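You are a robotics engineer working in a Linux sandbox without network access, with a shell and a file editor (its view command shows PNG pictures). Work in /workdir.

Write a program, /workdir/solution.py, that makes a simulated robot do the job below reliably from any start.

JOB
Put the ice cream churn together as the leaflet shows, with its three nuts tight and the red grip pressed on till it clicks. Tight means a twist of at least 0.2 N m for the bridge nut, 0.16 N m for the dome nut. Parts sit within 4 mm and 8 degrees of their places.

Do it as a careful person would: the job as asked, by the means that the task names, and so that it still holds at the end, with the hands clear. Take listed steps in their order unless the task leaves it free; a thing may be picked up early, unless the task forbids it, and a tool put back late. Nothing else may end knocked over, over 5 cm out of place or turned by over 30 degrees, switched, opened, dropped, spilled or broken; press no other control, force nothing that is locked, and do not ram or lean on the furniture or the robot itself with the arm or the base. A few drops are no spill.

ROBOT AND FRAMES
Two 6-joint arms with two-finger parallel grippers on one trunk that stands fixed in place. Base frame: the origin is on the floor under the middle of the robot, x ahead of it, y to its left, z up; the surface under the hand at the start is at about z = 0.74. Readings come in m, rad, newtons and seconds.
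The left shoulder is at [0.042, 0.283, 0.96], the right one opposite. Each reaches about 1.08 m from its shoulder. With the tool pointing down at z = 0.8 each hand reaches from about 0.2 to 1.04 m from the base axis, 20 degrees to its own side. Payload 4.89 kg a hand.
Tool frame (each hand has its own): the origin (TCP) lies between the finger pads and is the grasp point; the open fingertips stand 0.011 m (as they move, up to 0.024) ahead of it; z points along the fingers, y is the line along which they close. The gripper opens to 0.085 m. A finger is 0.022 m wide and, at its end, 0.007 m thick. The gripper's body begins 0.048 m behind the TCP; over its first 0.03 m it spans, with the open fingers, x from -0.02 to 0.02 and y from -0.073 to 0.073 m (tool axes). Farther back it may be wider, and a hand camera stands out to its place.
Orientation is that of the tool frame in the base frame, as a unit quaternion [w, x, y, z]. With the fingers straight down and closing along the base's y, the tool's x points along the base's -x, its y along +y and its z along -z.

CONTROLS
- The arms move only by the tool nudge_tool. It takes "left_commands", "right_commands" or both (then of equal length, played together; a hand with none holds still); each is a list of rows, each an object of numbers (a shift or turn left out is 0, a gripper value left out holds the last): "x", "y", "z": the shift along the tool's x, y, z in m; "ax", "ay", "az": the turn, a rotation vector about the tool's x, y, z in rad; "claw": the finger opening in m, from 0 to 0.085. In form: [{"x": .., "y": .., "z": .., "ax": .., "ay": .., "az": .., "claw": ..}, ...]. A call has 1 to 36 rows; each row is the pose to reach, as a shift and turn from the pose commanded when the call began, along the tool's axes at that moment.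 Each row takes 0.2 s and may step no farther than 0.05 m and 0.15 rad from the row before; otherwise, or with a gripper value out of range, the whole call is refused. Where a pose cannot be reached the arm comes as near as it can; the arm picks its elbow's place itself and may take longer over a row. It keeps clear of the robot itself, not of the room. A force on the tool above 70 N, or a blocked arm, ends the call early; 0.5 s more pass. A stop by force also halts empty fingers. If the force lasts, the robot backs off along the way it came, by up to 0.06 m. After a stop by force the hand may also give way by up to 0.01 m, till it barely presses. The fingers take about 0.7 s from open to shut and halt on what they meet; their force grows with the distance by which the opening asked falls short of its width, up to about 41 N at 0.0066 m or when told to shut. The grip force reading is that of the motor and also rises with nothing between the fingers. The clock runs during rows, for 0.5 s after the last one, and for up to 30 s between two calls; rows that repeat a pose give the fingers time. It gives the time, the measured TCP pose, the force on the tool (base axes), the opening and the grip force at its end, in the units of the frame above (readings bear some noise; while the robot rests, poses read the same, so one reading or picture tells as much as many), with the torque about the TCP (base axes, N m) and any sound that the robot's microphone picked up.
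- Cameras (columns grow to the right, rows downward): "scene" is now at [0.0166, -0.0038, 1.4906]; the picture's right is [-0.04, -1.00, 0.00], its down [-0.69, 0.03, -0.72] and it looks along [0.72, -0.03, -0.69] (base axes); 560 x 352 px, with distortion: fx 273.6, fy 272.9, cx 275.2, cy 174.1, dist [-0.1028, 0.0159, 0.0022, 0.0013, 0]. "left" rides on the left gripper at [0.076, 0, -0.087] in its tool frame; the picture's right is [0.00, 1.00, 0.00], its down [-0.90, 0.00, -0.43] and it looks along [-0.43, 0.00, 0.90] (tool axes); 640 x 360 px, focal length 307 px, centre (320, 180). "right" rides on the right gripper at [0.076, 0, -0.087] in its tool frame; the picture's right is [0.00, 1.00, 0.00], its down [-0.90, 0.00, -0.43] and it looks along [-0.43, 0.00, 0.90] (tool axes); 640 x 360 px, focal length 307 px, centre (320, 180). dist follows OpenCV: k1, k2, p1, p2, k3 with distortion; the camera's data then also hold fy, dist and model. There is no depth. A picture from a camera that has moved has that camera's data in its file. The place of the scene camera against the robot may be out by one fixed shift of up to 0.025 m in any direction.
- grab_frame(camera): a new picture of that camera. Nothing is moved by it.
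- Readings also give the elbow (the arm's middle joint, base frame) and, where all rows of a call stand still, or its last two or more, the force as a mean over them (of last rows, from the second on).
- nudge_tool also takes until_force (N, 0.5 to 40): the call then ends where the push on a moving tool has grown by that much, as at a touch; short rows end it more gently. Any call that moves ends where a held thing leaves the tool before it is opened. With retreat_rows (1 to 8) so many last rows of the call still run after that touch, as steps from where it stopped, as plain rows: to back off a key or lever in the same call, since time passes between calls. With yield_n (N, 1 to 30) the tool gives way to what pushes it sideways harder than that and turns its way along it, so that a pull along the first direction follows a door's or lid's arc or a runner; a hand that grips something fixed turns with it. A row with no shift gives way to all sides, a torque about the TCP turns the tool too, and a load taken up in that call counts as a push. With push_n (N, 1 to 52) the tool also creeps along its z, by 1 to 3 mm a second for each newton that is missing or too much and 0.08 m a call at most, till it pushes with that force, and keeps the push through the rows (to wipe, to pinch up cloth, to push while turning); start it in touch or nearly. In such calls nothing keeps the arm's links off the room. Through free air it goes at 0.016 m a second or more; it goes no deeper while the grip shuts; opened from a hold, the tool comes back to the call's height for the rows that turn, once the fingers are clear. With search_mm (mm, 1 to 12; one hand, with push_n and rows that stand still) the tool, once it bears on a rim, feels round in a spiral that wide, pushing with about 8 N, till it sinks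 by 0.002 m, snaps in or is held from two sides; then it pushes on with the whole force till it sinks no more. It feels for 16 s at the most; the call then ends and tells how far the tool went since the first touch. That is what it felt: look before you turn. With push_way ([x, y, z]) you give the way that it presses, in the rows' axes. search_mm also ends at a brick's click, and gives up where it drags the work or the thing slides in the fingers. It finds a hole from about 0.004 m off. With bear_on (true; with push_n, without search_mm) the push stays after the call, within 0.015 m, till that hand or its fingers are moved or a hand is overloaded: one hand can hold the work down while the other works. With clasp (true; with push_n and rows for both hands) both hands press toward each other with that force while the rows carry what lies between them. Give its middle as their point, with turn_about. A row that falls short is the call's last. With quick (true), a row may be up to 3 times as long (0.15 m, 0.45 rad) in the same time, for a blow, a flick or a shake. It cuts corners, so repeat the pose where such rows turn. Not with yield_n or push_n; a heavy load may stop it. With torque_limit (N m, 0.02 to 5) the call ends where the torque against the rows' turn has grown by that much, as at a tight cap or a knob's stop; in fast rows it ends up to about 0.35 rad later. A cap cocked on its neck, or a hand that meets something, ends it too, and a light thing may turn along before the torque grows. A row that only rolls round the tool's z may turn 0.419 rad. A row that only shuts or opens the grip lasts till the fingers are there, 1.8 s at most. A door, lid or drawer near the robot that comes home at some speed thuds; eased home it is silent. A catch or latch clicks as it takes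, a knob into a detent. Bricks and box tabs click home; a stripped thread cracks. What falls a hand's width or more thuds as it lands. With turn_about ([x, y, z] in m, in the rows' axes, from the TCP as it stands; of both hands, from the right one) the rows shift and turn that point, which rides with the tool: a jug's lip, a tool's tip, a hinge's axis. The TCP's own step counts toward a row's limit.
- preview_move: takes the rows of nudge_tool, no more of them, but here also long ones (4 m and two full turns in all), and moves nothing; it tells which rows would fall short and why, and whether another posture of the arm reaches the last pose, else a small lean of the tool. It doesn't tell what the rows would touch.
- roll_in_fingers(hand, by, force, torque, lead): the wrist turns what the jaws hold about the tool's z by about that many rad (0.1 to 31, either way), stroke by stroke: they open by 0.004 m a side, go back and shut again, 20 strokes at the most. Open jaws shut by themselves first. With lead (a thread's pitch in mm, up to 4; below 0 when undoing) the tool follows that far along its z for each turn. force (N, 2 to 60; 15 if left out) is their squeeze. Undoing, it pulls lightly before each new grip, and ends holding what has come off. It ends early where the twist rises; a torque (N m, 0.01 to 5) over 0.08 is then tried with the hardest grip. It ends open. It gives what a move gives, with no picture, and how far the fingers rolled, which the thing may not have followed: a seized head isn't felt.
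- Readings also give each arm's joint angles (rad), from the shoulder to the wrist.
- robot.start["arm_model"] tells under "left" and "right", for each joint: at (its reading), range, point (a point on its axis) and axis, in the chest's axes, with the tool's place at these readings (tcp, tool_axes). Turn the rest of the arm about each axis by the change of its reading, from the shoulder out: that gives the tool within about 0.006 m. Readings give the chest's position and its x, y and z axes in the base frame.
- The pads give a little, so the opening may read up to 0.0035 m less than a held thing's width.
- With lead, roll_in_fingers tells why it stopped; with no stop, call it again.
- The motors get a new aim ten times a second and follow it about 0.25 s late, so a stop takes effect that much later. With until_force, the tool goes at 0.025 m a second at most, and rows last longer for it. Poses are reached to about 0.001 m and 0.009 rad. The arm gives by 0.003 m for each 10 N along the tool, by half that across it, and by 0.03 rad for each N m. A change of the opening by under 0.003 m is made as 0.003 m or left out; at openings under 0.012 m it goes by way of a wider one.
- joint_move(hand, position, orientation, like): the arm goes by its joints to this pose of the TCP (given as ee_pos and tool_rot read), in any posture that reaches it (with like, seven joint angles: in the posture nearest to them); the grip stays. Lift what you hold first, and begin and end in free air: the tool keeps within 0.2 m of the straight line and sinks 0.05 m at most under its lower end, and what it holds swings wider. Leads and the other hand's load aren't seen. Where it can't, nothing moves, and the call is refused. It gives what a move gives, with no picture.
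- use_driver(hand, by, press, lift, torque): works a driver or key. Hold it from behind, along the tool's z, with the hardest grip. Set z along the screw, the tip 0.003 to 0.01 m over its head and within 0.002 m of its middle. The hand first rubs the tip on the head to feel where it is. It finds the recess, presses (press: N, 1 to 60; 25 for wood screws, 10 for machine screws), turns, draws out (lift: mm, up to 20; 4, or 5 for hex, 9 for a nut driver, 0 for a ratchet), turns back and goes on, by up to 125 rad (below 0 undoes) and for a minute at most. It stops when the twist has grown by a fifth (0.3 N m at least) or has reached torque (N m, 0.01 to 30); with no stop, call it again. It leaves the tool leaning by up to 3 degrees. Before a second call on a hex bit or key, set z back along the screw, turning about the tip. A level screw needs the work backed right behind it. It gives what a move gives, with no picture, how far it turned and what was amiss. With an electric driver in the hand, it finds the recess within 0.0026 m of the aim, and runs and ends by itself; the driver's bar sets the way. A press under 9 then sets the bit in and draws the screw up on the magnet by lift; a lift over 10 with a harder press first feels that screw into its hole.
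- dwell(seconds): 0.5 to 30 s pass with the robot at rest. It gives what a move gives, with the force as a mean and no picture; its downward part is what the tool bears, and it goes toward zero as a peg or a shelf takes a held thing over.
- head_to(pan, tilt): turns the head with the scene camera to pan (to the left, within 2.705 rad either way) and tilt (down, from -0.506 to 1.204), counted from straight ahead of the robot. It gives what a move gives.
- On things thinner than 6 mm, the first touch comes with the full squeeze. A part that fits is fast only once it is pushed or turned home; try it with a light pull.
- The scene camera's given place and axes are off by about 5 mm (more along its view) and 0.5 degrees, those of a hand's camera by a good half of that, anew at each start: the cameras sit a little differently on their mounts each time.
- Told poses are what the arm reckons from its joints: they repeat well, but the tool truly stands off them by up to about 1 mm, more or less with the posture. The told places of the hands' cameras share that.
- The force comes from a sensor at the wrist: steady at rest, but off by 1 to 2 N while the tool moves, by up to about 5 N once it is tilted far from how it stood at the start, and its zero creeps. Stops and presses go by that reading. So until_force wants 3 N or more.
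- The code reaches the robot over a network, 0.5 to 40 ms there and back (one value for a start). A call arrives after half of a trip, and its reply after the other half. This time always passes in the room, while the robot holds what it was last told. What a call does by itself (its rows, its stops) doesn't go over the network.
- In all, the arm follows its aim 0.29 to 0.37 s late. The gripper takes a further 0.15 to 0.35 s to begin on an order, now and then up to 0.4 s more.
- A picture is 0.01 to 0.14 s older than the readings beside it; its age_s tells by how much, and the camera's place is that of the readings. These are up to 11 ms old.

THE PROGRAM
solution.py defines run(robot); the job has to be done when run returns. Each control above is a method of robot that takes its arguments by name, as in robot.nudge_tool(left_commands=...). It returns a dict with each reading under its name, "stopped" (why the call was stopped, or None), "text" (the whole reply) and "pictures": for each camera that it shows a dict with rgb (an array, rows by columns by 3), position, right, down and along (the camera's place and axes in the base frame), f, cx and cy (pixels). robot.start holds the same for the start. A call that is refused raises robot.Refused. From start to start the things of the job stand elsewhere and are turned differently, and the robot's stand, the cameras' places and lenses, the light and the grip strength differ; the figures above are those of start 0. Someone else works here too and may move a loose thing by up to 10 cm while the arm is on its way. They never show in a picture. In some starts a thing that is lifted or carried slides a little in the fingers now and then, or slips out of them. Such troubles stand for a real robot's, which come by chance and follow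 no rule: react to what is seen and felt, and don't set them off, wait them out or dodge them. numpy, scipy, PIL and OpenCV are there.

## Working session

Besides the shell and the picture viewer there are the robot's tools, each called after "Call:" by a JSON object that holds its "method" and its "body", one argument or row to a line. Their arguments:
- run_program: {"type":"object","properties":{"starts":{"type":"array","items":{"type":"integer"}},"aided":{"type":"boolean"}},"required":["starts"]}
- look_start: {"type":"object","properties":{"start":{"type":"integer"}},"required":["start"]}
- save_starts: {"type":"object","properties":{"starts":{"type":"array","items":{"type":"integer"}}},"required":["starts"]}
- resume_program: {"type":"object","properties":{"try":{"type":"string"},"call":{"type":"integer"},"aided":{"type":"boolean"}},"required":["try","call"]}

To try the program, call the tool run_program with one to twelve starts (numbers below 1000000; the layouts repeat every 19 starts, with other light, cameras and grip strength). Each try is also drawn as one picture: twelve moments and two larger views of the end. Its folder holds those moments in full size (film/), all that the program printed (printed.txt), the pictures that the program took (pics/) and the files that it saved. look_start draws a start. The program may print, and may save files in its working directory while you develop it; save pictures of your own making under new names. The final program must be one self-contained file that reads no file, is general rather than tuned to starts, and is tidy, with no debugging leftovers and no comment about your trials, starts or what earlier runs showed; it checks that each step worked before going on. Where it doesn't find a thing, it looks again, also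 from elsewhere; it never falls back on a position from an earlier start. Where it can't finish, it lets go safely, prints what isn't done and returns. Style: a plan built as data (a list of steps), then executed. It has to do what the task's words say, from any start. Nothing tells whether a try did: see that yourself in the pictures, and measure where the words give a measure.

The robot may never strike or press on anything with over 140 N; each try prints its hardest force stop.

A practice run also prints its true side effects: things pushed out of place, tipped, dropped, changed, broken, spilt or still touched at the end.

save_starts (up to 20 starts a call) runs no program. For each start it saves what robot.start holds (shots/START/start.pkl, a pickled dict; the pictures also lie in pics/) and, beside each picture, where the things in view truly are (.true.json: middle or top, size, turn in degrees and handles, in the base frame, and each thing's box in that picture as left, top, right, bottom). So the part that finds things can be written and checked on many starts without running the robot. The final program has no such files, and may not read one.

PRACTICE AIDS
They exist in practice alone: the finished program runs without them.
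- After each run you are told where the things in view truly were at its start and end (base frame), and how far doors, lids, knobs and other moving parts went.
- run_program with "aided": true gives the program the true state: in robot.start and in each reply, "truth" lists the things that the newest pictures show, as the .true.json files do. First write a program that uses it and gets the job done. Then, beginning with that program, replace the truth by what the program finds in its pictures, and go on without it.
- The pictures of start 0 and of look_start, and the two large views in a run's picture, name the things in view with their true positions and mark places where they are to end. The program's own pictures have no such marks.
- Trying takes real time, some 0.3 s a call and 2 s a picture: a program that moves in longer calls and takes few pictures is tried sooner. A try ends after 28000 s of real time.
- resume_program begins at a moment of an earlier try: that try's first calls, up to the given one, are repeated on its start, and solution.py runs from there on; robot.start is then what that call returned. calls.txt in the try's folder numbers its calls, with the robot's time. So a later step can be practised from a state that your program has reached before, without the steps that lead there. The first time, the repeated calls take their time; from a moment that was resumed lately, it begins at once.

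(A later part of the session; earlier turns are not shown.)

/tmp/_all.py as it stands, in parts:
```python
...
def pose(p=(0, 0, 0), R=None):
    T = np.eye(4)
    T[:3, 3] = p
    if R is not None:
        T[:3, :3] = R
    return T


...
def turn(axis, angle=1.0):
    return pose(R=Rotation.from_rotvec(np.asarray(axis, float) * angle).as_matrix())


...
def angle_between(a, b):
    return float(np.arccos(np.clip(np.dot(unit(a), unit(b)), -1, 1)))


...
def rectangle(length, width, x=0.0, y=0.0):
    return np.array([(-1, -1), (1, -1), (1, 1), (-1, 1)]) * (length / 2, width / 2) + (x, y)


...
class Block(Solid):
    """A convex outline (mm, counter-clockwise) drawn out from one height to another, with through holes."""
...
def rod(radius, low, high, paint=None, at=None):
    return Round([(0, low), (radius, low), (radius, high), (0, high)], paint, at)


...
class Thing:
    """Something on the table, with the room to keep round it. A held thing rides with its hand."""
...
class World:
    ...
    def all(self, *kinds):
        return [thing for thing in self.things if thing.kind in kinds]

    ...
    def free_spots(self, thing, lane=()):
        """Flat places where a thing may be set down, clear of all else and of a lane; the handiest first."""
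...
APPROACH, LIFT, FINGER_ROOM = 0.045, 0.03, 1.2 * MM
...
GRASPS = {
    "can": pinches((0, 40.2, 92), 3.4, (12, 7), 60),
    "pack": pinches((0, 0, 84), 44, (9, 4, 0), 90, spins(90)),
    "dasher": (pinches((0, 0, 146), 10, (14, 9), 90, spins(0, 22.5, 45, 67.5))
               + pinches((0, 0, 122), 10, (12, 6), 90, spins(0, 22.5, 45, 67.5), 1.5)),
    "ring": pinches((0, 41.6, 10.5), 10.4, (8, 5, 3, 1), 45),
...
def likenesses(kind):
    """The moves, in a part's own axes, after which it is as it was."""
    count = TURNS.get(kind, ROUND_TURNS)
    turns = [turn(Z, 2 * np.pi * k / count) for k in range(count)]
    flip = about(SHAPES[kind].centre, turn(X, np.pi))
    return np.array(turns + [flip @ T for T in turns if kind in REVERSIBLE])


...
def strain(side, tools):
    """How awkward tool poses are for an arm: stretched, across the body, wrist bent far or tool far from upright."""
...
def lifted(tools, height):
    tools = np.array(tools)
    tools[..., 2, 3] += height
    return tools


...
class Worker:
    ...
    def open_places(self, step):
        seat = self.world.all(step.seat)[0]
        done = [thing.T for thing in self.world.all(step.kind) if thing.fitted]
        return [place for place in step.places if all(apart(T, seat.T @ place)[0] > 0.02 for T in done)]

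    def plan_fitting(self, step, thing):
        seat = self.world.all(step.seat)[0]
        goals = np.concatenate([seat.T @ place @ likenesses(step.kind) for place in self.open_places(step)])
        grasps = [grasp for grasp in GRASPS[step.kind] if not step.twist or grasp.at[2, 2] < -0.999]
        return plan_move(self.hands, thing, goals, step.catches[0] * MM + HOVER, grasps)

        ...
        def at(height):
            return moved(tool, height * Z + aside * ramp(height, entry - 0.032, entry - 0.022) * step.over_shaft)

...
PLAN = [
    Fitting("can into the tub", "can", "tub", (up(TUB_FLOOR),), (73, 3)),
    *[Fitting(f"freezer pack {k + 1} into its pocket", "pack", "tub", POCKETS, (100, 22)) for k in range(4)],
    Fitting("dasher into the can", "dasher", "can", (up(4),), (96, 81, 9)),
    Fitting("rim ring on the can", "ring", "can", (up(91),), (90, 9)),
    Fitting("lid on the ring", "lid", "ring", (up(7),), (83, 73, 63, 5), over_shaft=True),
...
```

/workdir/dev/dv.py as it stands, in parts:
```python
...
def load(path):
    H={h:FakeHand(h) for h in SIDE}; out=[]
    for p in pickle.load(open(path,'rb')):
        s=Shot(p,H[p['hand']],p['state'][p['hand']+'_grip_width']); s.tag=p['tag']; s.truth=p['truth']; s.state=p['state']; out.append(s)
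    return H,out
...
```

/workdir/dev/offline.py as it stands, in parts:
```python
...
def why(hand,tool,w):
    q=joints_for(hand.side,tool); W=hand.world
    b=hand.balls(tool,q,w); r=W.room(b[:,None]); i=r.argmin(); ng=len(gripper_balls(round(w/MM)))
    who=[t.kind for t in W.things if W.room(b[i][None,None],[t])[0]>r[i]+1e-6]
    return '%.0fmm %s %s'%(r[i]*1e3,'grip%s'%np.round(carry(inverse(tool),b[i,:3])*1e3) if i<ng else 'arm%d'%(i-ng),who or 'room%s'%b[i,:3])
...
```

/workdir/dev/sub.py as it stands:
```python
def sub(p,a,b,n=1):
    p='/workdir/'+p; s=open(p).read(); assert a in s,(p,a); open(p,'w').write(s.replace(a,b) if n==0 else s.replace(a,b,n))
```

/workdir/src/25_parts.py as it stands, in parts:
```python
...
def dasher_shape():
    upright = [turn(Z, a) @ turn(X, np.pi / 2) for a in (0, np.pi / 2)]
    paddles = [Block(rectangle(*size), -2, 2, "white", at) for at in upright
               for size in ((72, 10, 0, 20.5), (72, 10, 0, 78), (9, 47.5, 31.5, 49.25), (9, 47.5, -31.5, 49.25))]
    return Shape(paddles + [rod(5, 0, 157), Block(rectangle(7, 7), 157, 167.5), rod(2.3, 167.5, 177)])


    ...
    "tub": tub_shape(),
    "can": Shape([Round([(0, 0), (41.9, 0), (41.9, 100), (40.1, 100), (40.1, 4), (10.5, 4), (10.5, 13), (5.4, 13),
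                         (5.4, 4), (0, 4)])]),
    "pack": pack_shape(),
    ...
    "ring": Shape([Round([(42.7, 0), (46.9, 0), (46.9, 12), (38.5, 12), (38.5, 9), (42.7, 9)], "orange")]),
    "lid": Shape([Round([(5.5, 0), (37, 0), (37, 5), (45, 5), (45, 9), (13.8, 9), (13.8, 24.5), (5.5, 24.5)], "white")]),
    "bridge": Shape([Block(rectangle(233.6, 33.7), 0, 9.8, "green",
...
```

View /workdir/v/a.png

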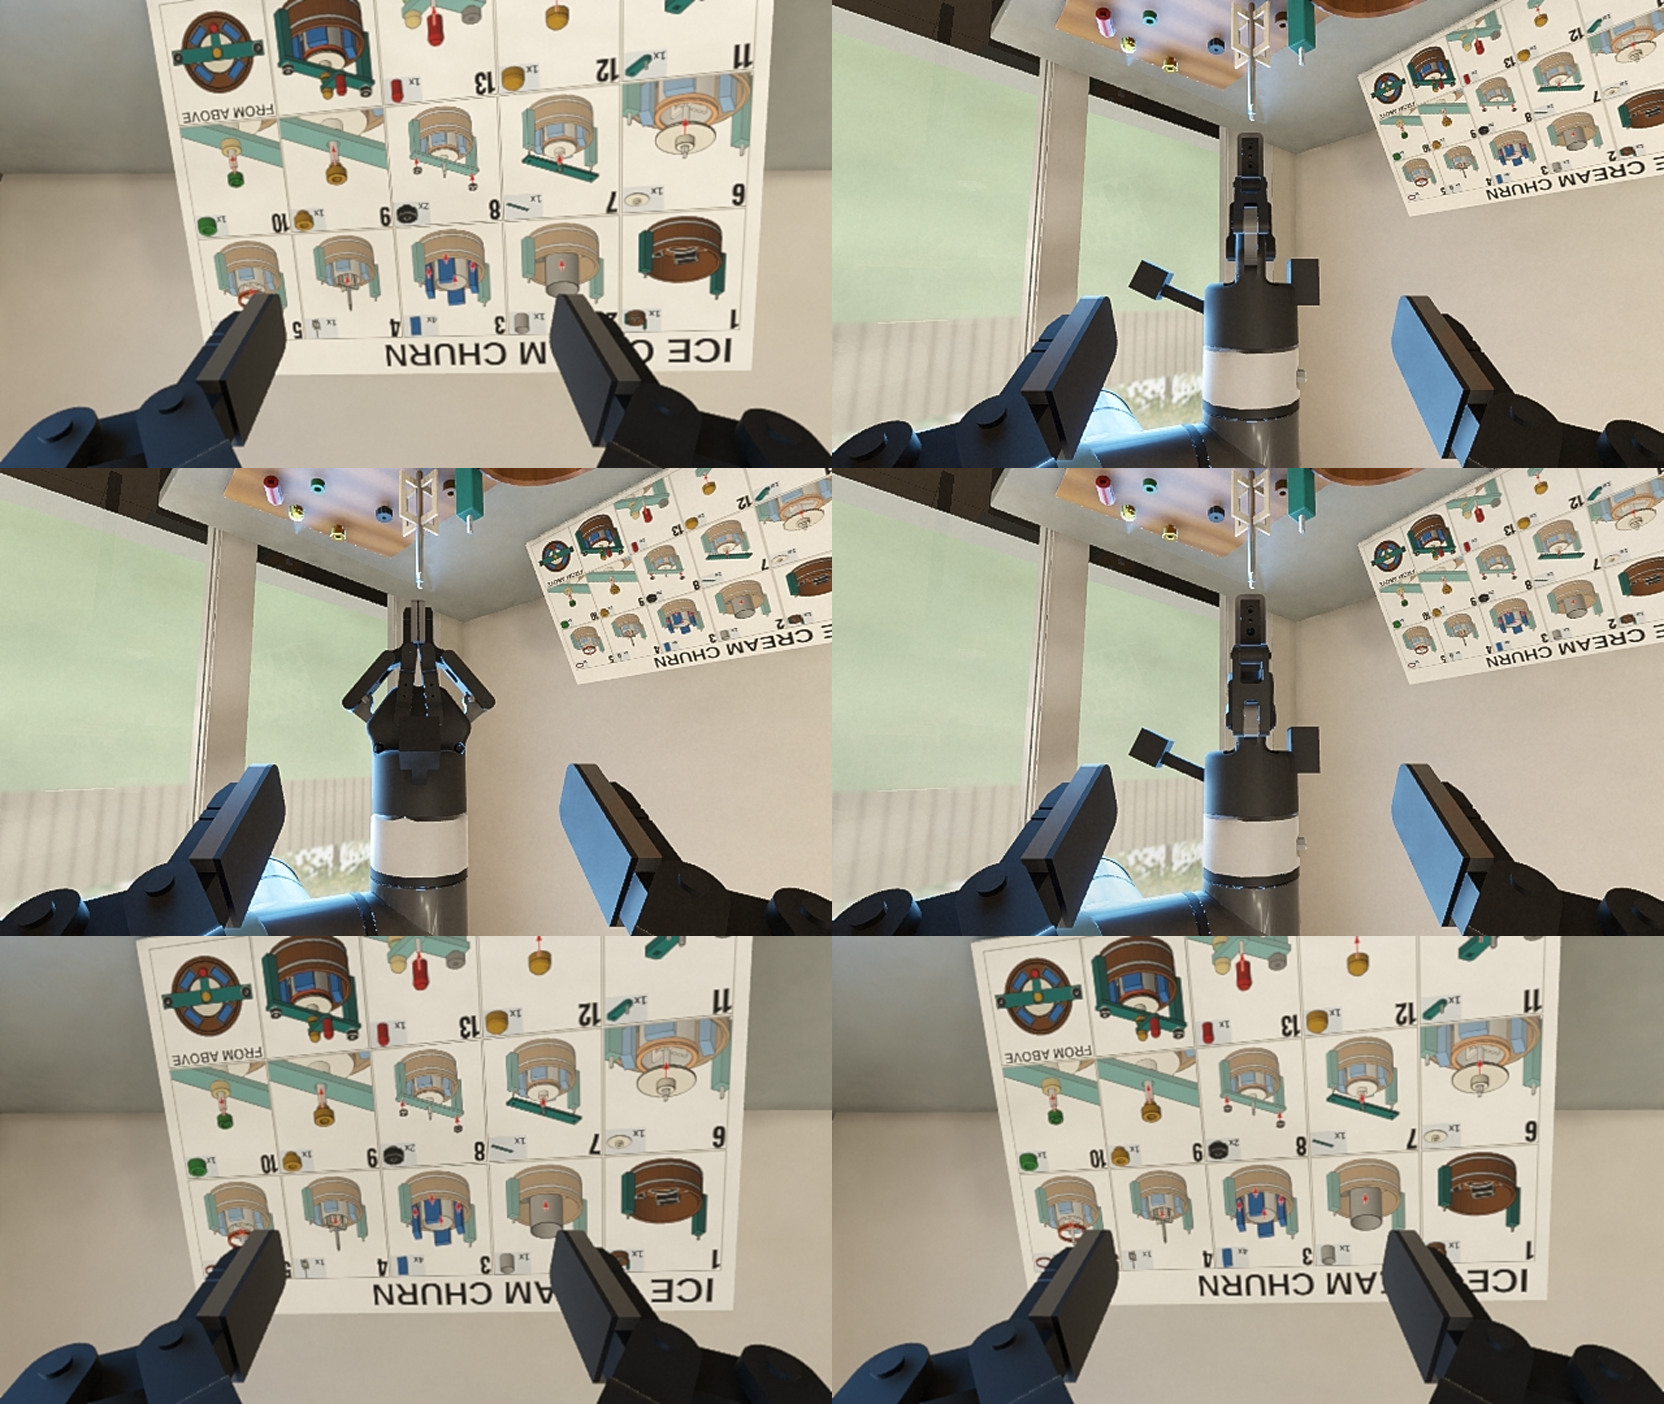

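```bash
cd /workdir && python3 - <<'E'
exec(open('/workdir/dev/sub.py').read())
sub('src/25_parts.py','''[(0, 0), (41.9, 0), (41.9, 100), (40.1, 100), (40.1, 4), (10.5, 4), (10.5, 13), (5.4, 13),
                         (5.4, 4), (0, 4)]''','''[(0, 0), (40.3, 0), (42.1, 2), (42.1, 100), (40.4, 100), (40.4, 4), (10.5, 4), (10.5, 13),
                         (5.8, 13), (5.8, 4), (0, 4)]''')
sub('src/25_parts.py','(37, 5), (45, 5), (45, 9), (13.8, 9), (13.8, 24.5), (5.5, 24.5)','(37, 6.5), (45, 6.5), (45, 9), (13.7, 9), (13.7, 24.3), (5.5, 24.3)')
sub('src/25_parts.py','Block(rectangle(7, 7), 157, 167.5), rod(2.3, 167.5, 177)','Block(rectangle(6.8, 6.8), 157, 167.3), rod(2.5, 167.3, 176.5)')
E
cat >> dev/offline.py <<'E'
def log(*a): pass
def worker_at(run,index):
    d=pickle.load(open(f'/workdir/runs/{run}/state{index}.pkl','rb'))
    class R: start=dict(d['replies'][1],**{k:v for k,v in d['replies'][0].items() if k.startswith('left')})
    w=Worker(R); w.world.table=d['table']
    for k,T,m,ft in d['things']:
        t=Thing(k,T,m); t.fitted=ft; w.world.things.append(t)
    for h,m,r in zip(w.hands,d['mounts'],d['replies']): h.mount=m; h.reply=r; h.aim=h.tool
    return w
E
cat > /tmp/a.py <<'E'
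exec(open('/workdir/dev/offline.py').read())
w=worker_at('011_start22',6); W=w.world
th=[t for t in W.all('pack') if not t.fitted][0]; th.T=pose((.905,.115,.74)); th.margin=0
step=PLAN[4]; seat=W.all('tub')[0]
print([t.T[:3,3] for t in W.all('pack')],seat.T[:3,3])
goals=np.concatenate([seat.T @ p @ likenesses('pack') for p in w.open_places(step)]); starts=th.T@likenesses('pack')
for h in w.hands:
  for g in GRASPS['pack']:
    if g.cost: continue
    pick=strain(h.side,starts@g.at)+.5*strain(h.side,lifted(starts@g.at,LIFT)); put=strain(h.side,goals@g.at)+.5*strain(h.side,lifted(goals@g.at,.114))
    if np.isfinite(put.min()) or np.isfinite(pick.min()):
        print(h.side,round(np.degrees(angle_between(g.at[:3,2],-Z))),pick.round(1),put.round(1),why(h,starts[pick.argmin()]@g.at,g.width+.008) if np.isfinite(pick.min()) else '',why(h,goals[put.argmin()]@g.at,g.width+.007) if np.isfinite(put.min()) else '')
print(W.free_spots(th))
E
python3 /tmp/a.py
```

```text
[array([0.663, 0.027, 0.753]), array([ 0.733, -0.074,  0.754]), array([ 0.648, -0.058,  0.753]), array([0.905, 0.115, 0.74 ])] [ 0.698 -0.023  0.74 ]
left 90 [inf inf inf inf] [11. inf inf inf]  -91mm arm16 room[ 0.537 -0.135  0.707]
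left 90 [inf inf inf inf] [ inf  inf  inf 11.8]  -164mm arm16 room[ 0.538 -0.135  0.634]
left 75 [inf 7.4 inf inf] [ 8. inf inf inf] 4mm grip[-5. 27. 16.] ['pack'] -44mm arm12 ['tub']
left 75 [inf 7.2 inf inf] [8.5 inf inf inf] 4mm grip[-10.  27.  20.] ['pack'] -44mm arm12 ['tub']
left 60 [inf 4.6 inf inf] [4.4 inf inf inf] 4mm grip[-5. 27. 11.] ['pack'] -19mm grip[  81.   -4. -100.] ['tub']
left 60 [inf 4.5 inf inf] [4.7 inf inf inf] 4mm grip[-10.  27.  20.] ['pack'] -13mm grip[-45.   8. -94.] ['pack']
left 45 [inf 2.4 inf inf] [1.4 inf inf inf] 4mm grip[-5. 27. 11.] ['pack'] -6mm grip[  81.    4. -100.] ['pack']
left 45 [inf 2.4 inf inf] [1.7 inf inf inf] 4mm grip[-10.  27.  20.] ['pack'] -5mm grip[-12.  33. -25.] ['can']
left 30 [inf 2.2 inf inf] [0.8 3.3 inf inf] 4mm grip[-5. 27. 11.] ['pack'] 4mm grip[ 12. -33. -25.] ['can']
left 30 [inf 2.3 inf inf] [1.1 2.8 inf inf] 4mm grip[-5. 27. 20.] ['pack'] 4mm grip[-12.  33. -25.] ['can']
left 15 [inf 2.5 inf inf] [0.4 1.6 inf inf] 4mm grip[-5. 27. 11.] ['pack'] 7mm grip[ -8. -50. -30.] ['tub']
left 15 [inf 2.6 inf inf] [0.8 1.2 inf inf] 4mm grip[-5. 27. 20.] ['pack'] 7mm grip[  8.  50. -30.] ['tub']
left 0 [inf inf inf inf] [0.4 0.8 inf inf]  -1mm grip[ -8. -50. -30.] ['tub']
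left 0 [inf inf inf inf] [0.8 0.4 inf inf]  -1mm grip[ -8. -50. -30.] ['tub']
left 15 [2.6 inf inf inf] [1.2 0.8 inf inf] 4mm grip[-5. 27. 20.] ['pack'] 7mm grip[  8.  50. -30.] ['tub']
left 15 [2.5 inf inf inf] [1.6 0.4 inf inf] 4mm grip[-5. 27. 11.] ['pack'] 7mm grip[ -8. -50. -30.] ['tub']
left 30 [2.3 inf inf inf] [2.8 1.1 inf inf] 4mm grip[-5. 27. 20.] ['pack'] 4mm grip[-12.  33. -25.] ['can']
left 30 [2.2 inf inf inf] [3.3 0.8 inf inf] 4mm grip[-5. 27. 11.] ['pack'] 4mm grip[ 12. -33. -25.] ['can']
left 45 [2.4 inf inf inf] [inf 1.7 inf inf] 4mm grip[-10.  27.  20.] ['pack'] -5mm grip[-12.  33. -25.] ['can']
left 45 [2.4 inf inf inf] [inf 1.4 inf inf] 4mm grip[-5. 27. 11.] ['pack'] -6mm grip[  81.    4. -100.] ['pack']
left 60 [4.5 inf inf inf] [inf 4.7 inf inf] 4mm grip[-10.  27.  20.] ['pack'] -13mm grip[-45.  -8. -94.] ['pack']
left 60 [4.6 inf inf inf] [inf 4.4 inf inf] 4mm grip[-5. 27. 11.] ['pack'] -19mm grip[  81.   -4. -100.] ['tub']
left 75 [7.2 inf inf inf] [inf 8.5 inf inf] 4mm grip[-10.  27.  20.] ['pack'] -44mm arm12 ['tub']
left 75 [7.4 inf inf inf] [inf  8. inf inf] 4mm grip[-5. 27. 16.] ['pack'] -44mm arm12 ['tub']
left 90 [inf inf inf inf] [ inf  inf 11.8  inf]  -164mm arm16 room[ 0.538 -0.135  0.634]
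left 90 [inf inf inf inf] [inf 11. inf inf]  -91mm arm16 room[ 0.537 -0.135  0.707]
right 90 [inf inf inf inf] [4.4 inf inf inf]  -91mm arm16 room[ 0.537 -0.135  0.707]
right 90 [inf inf inf inf] [inf inf inf 4.4]  -164mm arm16 room[ 0.537 -0.135  0.634]
right 75 [inf inf inf inf] [3.1 inf inf inf]  -22mm grip[  81.   -4. -100.] ['pack']
right 75 [inf inf inf inf] [inf inf inf 6.1]  -225mm arm16 room[ 0.578 -0.119  0.573]
right 60 [6.6 inf inf inf] [ 2. inf inf inf] 4mm grip[-5. 27. 11.] ['pack'] -19mm grip[  81.   -4. -100.] ['tub']
right 60 [6.9 inf inf inf] [inf inf inf inf] 4mm grip[-10.  27.  20.] ['pack'] 
right 45 [inf inf inf inf] [1.2 inf inf inf]  -6mm grip[  81.    4. -100.] ['pack']
right 30 [inf inf inf inf] [0.6 inf inf inf]  4mm grip[ 12. -33. -25.] ['can']
right 15 [inf inf inf inf] [0.2 inf inf inf]  7mm grip[ -8. -50. -30.] ['tub']
right 0 [inf inf inf inf] [0.3 inf inf inf]  -1mm grip[ -8. -50. -30.] ['tub']
right 0 [inf inf inf inf] [inf 0.3 inf inf]  -1mm grip[ -8. -50. -30.] ['tub']
right 15 [inf inf inf inf] [inf 0.2 inf inf]  7mm grip[ -8. -50. -30.] ['tub']
right 30 [inf inf inf inf] [inf 0.6 inf inf]  4mm grip[ 12. -33. -25.] ['can']
right 45 [inf inf inf inf] [inf 1.2 inf inf]  -6mm grip[  81.    4. -100.] ['pack']
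right 60 [inf 6.9 inf inf] [inf inf inf inf] 4mm grip[-10.  27.  20.] ['pack'] 
right 60 [inf 6.6 inf inf] [inf  2. inf inf] 4mm grip[-5. 27. 11.] ['pack'] -19mm grip[  81.   -4. -100.] ['tub']
right 75 [inf inf inf inf] [inf inf 6.1 inf]  -225mm arm16 room[ 0.578 -0.119  0.573]
right 75 [inf inf inf inf] [inf 3.1 inf inf]  -22mm grip[  81.   -4. -100.] ['pack']
right 90 [inf inf inf inf] [inf inf 4.4 inf]  -164mm arm16 room[ 0.537 -0.135  0.634]
right 90 [inf inf inf inf] [inf 4.4 inf inf]  -91mm arm16 room[ 0.537 -0.135  0.707]
[array([0.905, 0.115, 0.74 ]), array([0.945, 0.055, 0.74 ]), array([0.825, 0.115, 0.74 ]), array([ 0.965, -0.065,  0.74 ]), array([0.865, 0.055, 0.74 ]), array([ 0.905, -0.005,  0.74 ])]
```

```bash
cd /workdir && cat > /tmp/a.py <<'E'
exec(open('/workdir/dev/offline.py').read())
w=worker_at('011_start22',6); W=w.world
th=[t for t in W.all('pack') if not t.fitted][0]; th.margin=0
step=PLAN[4]
for yaw in range(0,180,15):
    th.T=pose((.905,.115,.74))@turn(Z,np.radians(yaw)); m=w.plan_fitting(step,th); print(yaw,m and (m.hand.side,m.grasp.cost),end='; ')
E
python3 /tmp/a.py; grep -B3 -A3 "fell short" runs/011_start22/log.txt | cut -c1-150; sed -n 133,137p runs/011_start22/calls.txt
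```

```text
0 None; 15 None; 30 None; 45 ('left', 0.7); 60 ('left', 0.0); 75 ('left', 0.0); 90 ('left', 0.0); 105 ('left', 0.0); 120 ('left', 0.0); 135 None; 150 None; 165 None; [131] lowered row 2 (left): F 1.3 [ -0.6   0.2  -0.2   5.9 -10.3   3.2] [ 0.  -0.4  0.9]
[134] fitted pack 0.59 [-0.3 -0.5  1.2 -1.  -2.2 13.9]
[134] == 6 pack t 424
[135] TROUBLE the left hand fell short of its goal
[139] locate pack 0.68 0.69 [0.952  0.5342 0.7613] 90 0.7394
[139] aside pack 0 [0.905 0.115 0.74 ]
[141] pregrasp pack 0.69 [-0.1  0.1  0.3 -0.8 -0.4  1.3]
133 323.6 s nudge_tool
134 323.6 s grab_frame
135 325.3 s nudge_tool
136 329.2 s nudge_tool
137 329.2 s grab_frame
```

```bash
cd /workdir && wc -l src/*.py dev/*.py
```

```text
    83 src/10_geometry.py
   195 src/20_solids.py
    69 src/25_parts.py
   122 src/30_arm.py
   281 src/40_vision.py
   298 src/50_world.py
   173 src/60_find.py
    38 src/70_survey.py
   130 src/75_look.py
   153 src/80_grasp.py
    37 src/82_tub.py
   262 src/85_work.py
    39 src/90_plan.py
    36 dev/base0.py
    43 dev/base1.py
    43 dev/collect.py
   113 dev/dims.py
    45 dev/dims2.py
    17 dev/dims3.py
    76 dev/dv.py
    32 dev/harness.py
     9 dev/head.py
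    45 dev/kin.py
   192 dev/lib0.py
    40 dev/mock.py
    14 dev/mont.py
    50 dev/offline.py
    23 dev/rec.py
     2 dev/sub.py
    17 dev/t1.py
    13 dev/t2.py
    25 dev/t3.py
  2715 total
```

```bash
cd /workdir && cat src/10_geometry.py src/20_solids.py src/25_parts.py
```

```text
# ----------------------------------------------------------------------------- poses

X, Y, Z = np.eye(3)


def unit(v):
    v = np.asarray(v, float)
    return v / np.maximum(np.linalg.norm(v, axis=-1, keepdims=True), 1e-12)


def pose(p=(0, 0, 0), R=None):
    T = np.eye(4)
    T[:3, 3] = p
    if R is not None:
        T[:3, :3] = R
    return T


def shift(x=0.0, y=0.0, z=0.0):
    return pose((x, y, z))


def turn(axis, angle=1.0):
    return pose(R=Rotation.from_rotvec(np.asarray(axis, float) * angle).as_matrix())


def frame(p, z, x):
    """The pose at p whose z axis is z and whose x axis comes nearest to x."""
    z = unit(z)
    y = unit(np.cross(z, x))
    return pose(p, np.column_stack([np.cross(y, z), y, z]))


def inverse(T):
    return pose(-T[:3, :3].T @ T[:3, 3], T[:3, :3].T)


def carry(T, points):
    return np.asarray(points) @ T[:3, :3].T + T[:3, 3]


def moved(T, by):
    return pose(T[:3, 3] + by, T[:3, :3])


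def rotvec(T):
    return Rotation.from_matrix(T[:3, :3]).as_rotvec()


def blend(A, B, share):
    R = A[:3, :3] @ turn(rotvec(inverse(A) @ B), share)[:3, :3]
    return pose(A[:3, 3] + share * (B[:3, 3] - A[:3, 3]), R)


def apart(A, B):
    """Distance and angle between two poses."""
    return np.linalg.norm(A[:3, 3] - B[:3, 3]), np.linalg.norm(rotvec(inverse(A) @ B))


def angle_between(a, b):
    return float(np.arccos(np.clip(np.dot(unit(a), unit(b)), -1, 1)))


def lean(T):
    return angle_between(T[:3, 2], Z)


def heading(T):
    return float(np.arctan2(T[1, 0], T[0, 0]))


def wrap(angle, period=2 * np.pi):
    return (angle + period / 2) % period - period / 2


def level(angle):
    return np.array([np.cos(angle), np.sin(angle), 0.0])


def first(pair):
    return pair[0]


# ----------------------------------------------------------------------------- solids

MM = 1e-3
EDGE_STEP = 1.0 * MM
CREASE = np.cos(np.radians(38))


def circle(radius, x=0.0, y=0.0, corners=24):
    a = np.arange(corners) * 2 * np.pi / corners
    return np.column_stack([x + radius * np.cos(a), y + radius * np.sin(a)])


def rectangle(length, width, x=0.0, y=0.0):
    return np.array([(-1, -1), (1, -1), (1, 1), (-1, 1)]) * (length / 2, width / 2) + (x, y)


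def rounded(length, width, radius):
    corner = circle(radius, length / 2 - radius, width / 2 - radius, 12)[:4]
    half = np.vstack([corner, corner[::-1] * (-1, 1)])
    return np.vstack([half, -half])


def outward(corners):
    along = unit(np.roll(corners, -1, 0) - corners)
    return np.column_stack([along[:, 1], -along[:, 0]])


def polygon_distance(corners, normals, sides, points):
    """Signed distance of plane points from a polygon, taken from the given sides."""
    a, run = corners[sides], (np.roll(corners, -1, 0) - corners)[sides]
    rel = points[:, None] - a
    share = np.clip((rel * run).sum(-1) / (run * run).sum(-1), 0, 1)
    gap = np.linalg.norm(rel - share[..., None] * run, axis=-1)
    side = (rel * normals[sides]).sum(-1)
    nearest = np.argmin(gap - 1e-4 * np.abs(side), axis=1)
    rows = np.arange(len(points))
    return np.where(side[rows, nearest] < 0, -1, 1) * gap[rows, nearest]


class Solid:
    """A rigid piece. Each of its edges is (start, end, normal of one face, normal of the other)."""

    def __init__(self, edges, paint, at):
        self.paint = paint
        self.at = np.eye(4) if at is None else at
        self.back = inverse(self.at)
        samples = []
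        for start, end, one, other in edges:
            count = max(1, round(np.linalg.norm(end - start) / EDGE_STEP))
            points = start + np.outer((np.arange(count) + 0.5) / count, end - start)
            samples.append(np.hstack([points, np.tile(np.r_[unit(end - start), one, other], (count, 1))]))
        self.samples = np.vstack(samples).reshape(-1, 4, 3) @ self.at[:3, :3].T
        self.samples[:, 0] += self.at[:3, 3]
        self.centre = (self.samples[:, 0].min(0) + self.samples[:, 0].max(0)) / 2
        self.radius = np.linalg.norm(self.samples[:, 0] - self.centre, axis=1).max() + EDGE_STEP


class Round(Solid):
    """A turned piece, from its section: (radius, height) in mm, counter-clockwise."""

    def __init__(self, section, paint=None, at=None):
        self.corners = np.array(section, float) * MM
        self.normals = outward(self.corners)
        self.ends = np.roll(self.corners, -1, 0)
        self.sides = np.flatnonzero(self.corners[:, 0] + self.ends[:, 0] > 0)
        count = int(np.clip(np.sqrt(self.corners[:, 0].max() / MM) * 9, 24, 64))
        spokes = circle(1, corners=count)
        faces = unit(spokes + np.roll(spokes, -1, 0))

        def spun(pair, spoke):
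            return np.array([*(pair[0] * spoke), pair[1]])

        edges = []
        for i, (corner, normal) in enumerate(zip(self.corners, self.normals)):
            if corner[0] > 0:
                edges += [(spun(corner, spokes[k - 1]), spun(corner, spokes[k]), spun(normal, faces[k - 1]),
                           spun(self.normals[i - 1], faces[k - 1])) for k in range(count)]
            if i in self.sides and normal[0] > 0.2:
                edges += [(spun(corner, spokes[k]), spun(self.ends[i], spokes[k]), spun(normal, faces[k - 1]),
                           spun(normal, faces[k])) for k in range(count)]
        super().__init__(edges, paint, at)

    def distance(self, points):
        p = carry(self.back, points)
        flat = np.column_stack([np.hypot(p[:, 0], p[:, 1]), p[:, 2]])
        return polygon_distance(self.corners, self.normals, self.sides, flat)

    def depth(self, eye, rays):
        o, d = carry(self.back, eye), rays @ self.back[:3, :3].T
        start, run, n = self.corners[self.sides], (self.ends - self.corners)[self.sides], self.normals[self.sides]
        k = (n * start).sum(1) - n[:, 1] * o[2]
        dz = d[:, 2:] * n[:, 1]
        a = (d[:, :2] ** 2).sum(1)[:, None] * n[:, 0] ** 2 - dz ** 2
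        b = (d[:, :2] @ o[:2])[:, None] * n[:, 0] ** 2 + k * dz
        c = (o[:2] @ o[:2]) * n[:, 0] ** 2 - k ** 2
        best = np.full(len(d), np.inf)
        with np.errstate(invalid="ignore", divide="ignore"):
            root = np.sqrt(b * b - a * c + 1e-15)
            for t in ((-b - root) / a, (-b + root) / a):
                dr = np.hypot(o[0] + t * d[:, :1], o[1] + t * d[:, 1:2]) - start[:, 0]
                dh = o[2] + t * d[:, 2:] - start[:, 1]
                share = (dr * run[:, 0] + dh * run[:, 1]) / (run * run).sum(1)
                on = (t > 0) & (share >= 0) & (share <= 1) & (np.abs(dr * n[:, 0] + dh * n[:, 1]) < 1e-4)
                best = np.minimum(best, np.where(on, t, np.inf).min(1))
        return best


class Block(Solid):
    """A convex outline (mm, counter-clockwise) drawn out from one height to another, with through holes."""

    def __init__(self, outline, low, high, paint=None, at=None, holes=(), end_edges=True):
        self.corners = np.array(outline, float) * MM
        self.normals = outward(self.corners)
        self.low, self.high = low * MM, high * MM
        edges = []
        for k, loop in enumerate([self.corners] + [np.array(hole)[::-1] * MM for hole in holes]):
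            walls = np.column_stack([outward(loop), np.zeros(len(loop))])
            for i in range(len(loop)):
                for height, face in ((self.low, -Z), (self.high, Z)) * end_edges:
                    edges.append((np.r_[loop[i - 1], height], np.r_[loop[i], height], face, walls[i - 1]))
                if k == 0:
                    edges.append((np.r_[loop[i], self.low], np.r_[loop[i], self.high], walls[i - 1], walls[i]))
        super().__init__(edges, paint, at)

    def distance(self, points):
        p = carry(self.back, points)
        side = polygon_distance(self.corners, self.normals, slice(None), p[:, :2])
        end = np.maximum(self.low - p[:, 2], p[:, 2] - self.high)
        return np.hypot(np.maximum(side, 0), np.maximum(end, 0)) + np.minimum(np.maximum(side, end), 0)

    def depth(self, eye, rays):
        o, d = carry(self.back, eye), rays @ self.back[:3, :3].T
        room = np.r_[((self.corners - o[:2]) * self.normals).sum(1), self.high - o[2], o[2] - self.low]
        rate = np.column_stack([d[:, :2] @ self.normals.T, d[:, 2], -d[:, 2]])
        t = room / np.where(np.abs(rate) < 1e-9, 1e-9, rate)
        enter = np.where(rate < -1e-9, t, -np.inf).max(1)
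        leave = np.where(rate < -1e-9, np.inf, t).min(1)
        return np.where((enter < leave) & (enter > 0), enter, np.inf)


def rod(radius, low, high, paint=None, at=None):
    return Round([(0, low), (radius, low), (radius, high), (0, high)], paint, at)


def depth_of(solids, eye, rays):
    """How far each ray runs from the eye till it meets one of the solids."""
    best = np.full(len(rays), np.inf)
    for solid in solids:
        to = solid.centre - eye
        near = np.flatnonzero(to @ to - (rays @ to) ** 2 < solid.radius ** 2)
        if len(near):
            best[near] = np.minimum(best[near], solid.depth(eye, rays[near]))
    return best


class Shape:
    """Solids that move as one. Those given as bulk hide and hinder, but their edges are not looked for."""

    def __init__(self, solids, bulk=()):
        self.solids = list(solids) + list(bulk)
        self.samples = np.vstack([s.samples for s in solids])
        self.paints = np.concatenate([np.full(len(s.samples), s.paint or "", "U8") for s in solids])
        self.sharp = (self.samples[:, 2] * self.samples[:, 3]).sum(1) < CREASE
        self.points = np.vstack([s.samples[:, 0] for s in self.solids])
        self.centre = (self.points.min(0) + self.points.max(0)) / 2
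        self.radius = np.linalg.norm(self.points - self.centre, axis=1).max()
        cells = np.round(self.points / max(2.5 * MM, self.radius / 9)).astype(int)
        self.skin = self.points[np.unique(cells, axis=0, return_index=True)[1]]

    def distance(self, points, within=0.03):
        """Signed distance of points from the shape; exact where it is less than `within`."""
        best = np.full(len(points), within)
        for solid in self.solids:
            near = np.flatnonzero(((points - solid.centre) ** 2).sum(1) < (solid.radius + within) ** 2)
            if len(near):
                best[near] = np.minimum(best[near], solid.distance(points[near]))
        return best

    def edges(self, eye, spacing):
        """Edge points seen from the eye: place, direction, way out of the shape, paint, whether on its outline."""
        to_eye = eye - self.samples[:, 0]
        front = (self.samples[:, 2:] * to_eye[:, None]).sum(-1) > 0
        rim = front[:, 0] != front[:, 1]
        rows = np.flatnonzero(rim | (self.sharp & front[:, 0]))
        seen_length = np.linalg.norm(np.cross(self.samples[rows, 1], unit(to_eye[rows])), axis=1) * EDGE_STEP
        rows = rows[np.diff(np.floor(np.cumsum(seen_length) / spacing), prepend=0) > 0]
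        points, along = self.samples[rows, 0], self.samples[rows, 1]
        out = unit(self.samples[rows, 2] + self.samples[rows, 3])
        probe = points + 0.6 * MM * out - eye
        reach = np.linalg.norm(probe, axis=1)
        met = depth_of(self.solids, eye, probe / reach[:, None])
        keep = met > reach
        return points[keep], along[keep], out[keep], self.paints[rows][keep], (rim[rows] & np.isinf(met))[keep]


# ----------------------------------------------------------------------------- the churn's parts (mm; z up as fitted)

TABLE, BOARD = 0.74, 0.748
TABLE_WIDTH, TABLE_DEPTH, LEAFLET_SLOPE = 1.2, 0.85, np.radians(64)
POST_SPAN, POST_TOP, TUB_FLOOR, POCKET_RADIUS, CRANK_THROW = 103, 140, 14, 60, 55


def pocket_place(k, height=0.0):
    return turn(Z, np.pi / 4 + k * np.pi / 2) @ shift(0, POCKET_RADIUS * MM, height * MM)


def tub_shape():
    solids = [Round([(0, 0), (89.2, 0), (92, 85), (81.8, 85), (79, TUB_FLOOR), (0, TUB_FLOOR)])]
    for x in (-POST_SPAN, POST_SPAN):
        solids += [Block(rectangle(23.2, 22.4, x), 25, POST_TOP, "green"), rod(2.7, POST_TOP, 161, at=shift(x * MM))]
    solids += [Block(rectangle(52, 26), TUB_FLOOR, 40, at=pocket_place(k), holes=[rectangle(45.8, 19.8)]) for k in range(4)]
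    solids += [Round([(43, TUB_FLOOR), (46, TUB_FLOOR), (46, 20), (43, 20)])]
    return Shape(solids)


def dasher_shape():
    upright = [turn(Z, a) @ turn(X, np.pi / 2) for a in (0, np.pi / 2)]
    paddles = [Block(rectangle(*size), -2, 2, "white", at) for at in upright
               for size in ((72, 10, 0, 20.5), (72, 10, 0, 78), (9, 47.5, 31.5, 49.25), (9, 47.5, -31.5, 49.25))]
    return Shape(paddles + [rod(5, 0, 157), Block(rectangle(6.8, 6.8), 157, 167.3), rod(2.5, 167.3, 176.5)])


def crank_shape():
    side = [(-65.2, -5), (-63.5, -8.5), (-60, -10), (7, -12.6), (11.2, -11), (12.9, -7.5)]
    plate = Block(side + [(x, -y) for x, y in side[::-1]], 0, 11.6, "green", holes=[rectangle(7.8, 7.8)])
    return Shape([plate, rod(3.2, 11.6, 33, at=shift(-CRANK_THROW * MM))])


def pack_shape(long=43.8, thin=17.8, high=94.8, radius=4.5):
    sizes, blocks = np.array([long, thin, high]), []
    for axes in (np.roll(np.eye(3), k, 1) for k in range(3)):
        a, b, c = sizes @ axes
        blocks.append(Block(rounded(a, b, radius), radius - c / 2, c / 2 - radius, "blue", pose((0, 0, high / 2 * MM), axes),
                            end_edges=False))
    return Shape(blocks)


SHAPES = {
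    "leaflet": Shape([Block(rectangle(6, 420), 0, 2, "white")],
                     [Block(rectangle(316, 440, 158), -3, 0, at=turn(Y, -LEAFLET_SLOPE))]),
    "board": Shape([Block(rectangle(320, 290), 0, 8)]),
    "racks": Shape([Block(rectangle(6, 40, x, y), 8, 24) for x in (44, 72, 114, 142) for y in (27, 115)]
                   + [Block(rectangle(40, 8, -128, y), 8, 16) for y in (-65, 65)]),
    "holders": Shape([Round([(5.5, 8), (12, 8), (12, 22), (5.5, 22)], at=shift(0.108, 0.1)),
                      rod(4.5, 8, 18, at=shift(-0.015, 0.1))]),
    "tub": tub_shape(),
    "can": Shape([Round([(0, 0), (40.3, 0), (42.1, 2), (42.1, 100), (40.4, 100), (40.4, 4), (10.5, 4), (10.5, 13),
                         (5.8, 13), (5.8, 4), (0, 4)])]),
    "pack": pack_shape(),
    "dasher": dasher_shape(),
    "ring": Shape([Round([(42.7, 0), (46.9, 0), (46.9, 12), (38.5, 12), (38.5, 9), (42.7, 9)], "orange")]),
    "lid": Shape([Round([(5.5, 0), (37, 0), (37, 6.5), (45, 6.5), (45, 9), (13.7, 9), (13.7, 24.3), (5.5, 24.3)], "white")]),
    "bridge": Shape([Block(rectangle(233.6, 33.7), 0, 9.8, "green",
                           holes=[circle(8.4), circle(3.8, POST_SPAN), circle(3.8, -POST_SPAN)])]),
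    "nut": Shape([Round([(3.1, 0), (7, 0), (7, 7), (13.6, 7), (13.6, 17.8), (3.1, 17.8)], "dark")]),
    "bush": Shape([Round([(5.5, 0), (7.7, 0), (7.7, 8), (12.7, 8), (12.7, 20), (5.5, 20)], "brass")]),
    "spacer": Shape([Round([(5.4, 0), (10.5, 0), (10.5, 10.8), (5.4, 10.8)], "green")]),
    "crank": crank_shape(),
    "dome": Shape([Round([(3, 0), (11.7, 0), (11.7, 9.5), (11.4, 9.5), (10.2, 14), (6.3, 18), (0, 19.8), (0, 10), (3, 10)],
                         "brass")]),
    "grip": Shape([Round([(3.8, 0), (10.9, 0), (10.9, 18), (11.8, 33.7), (9, 39.6), (0, 39.6), (0, 24), (3.8, 24)], "red")]),
}
```

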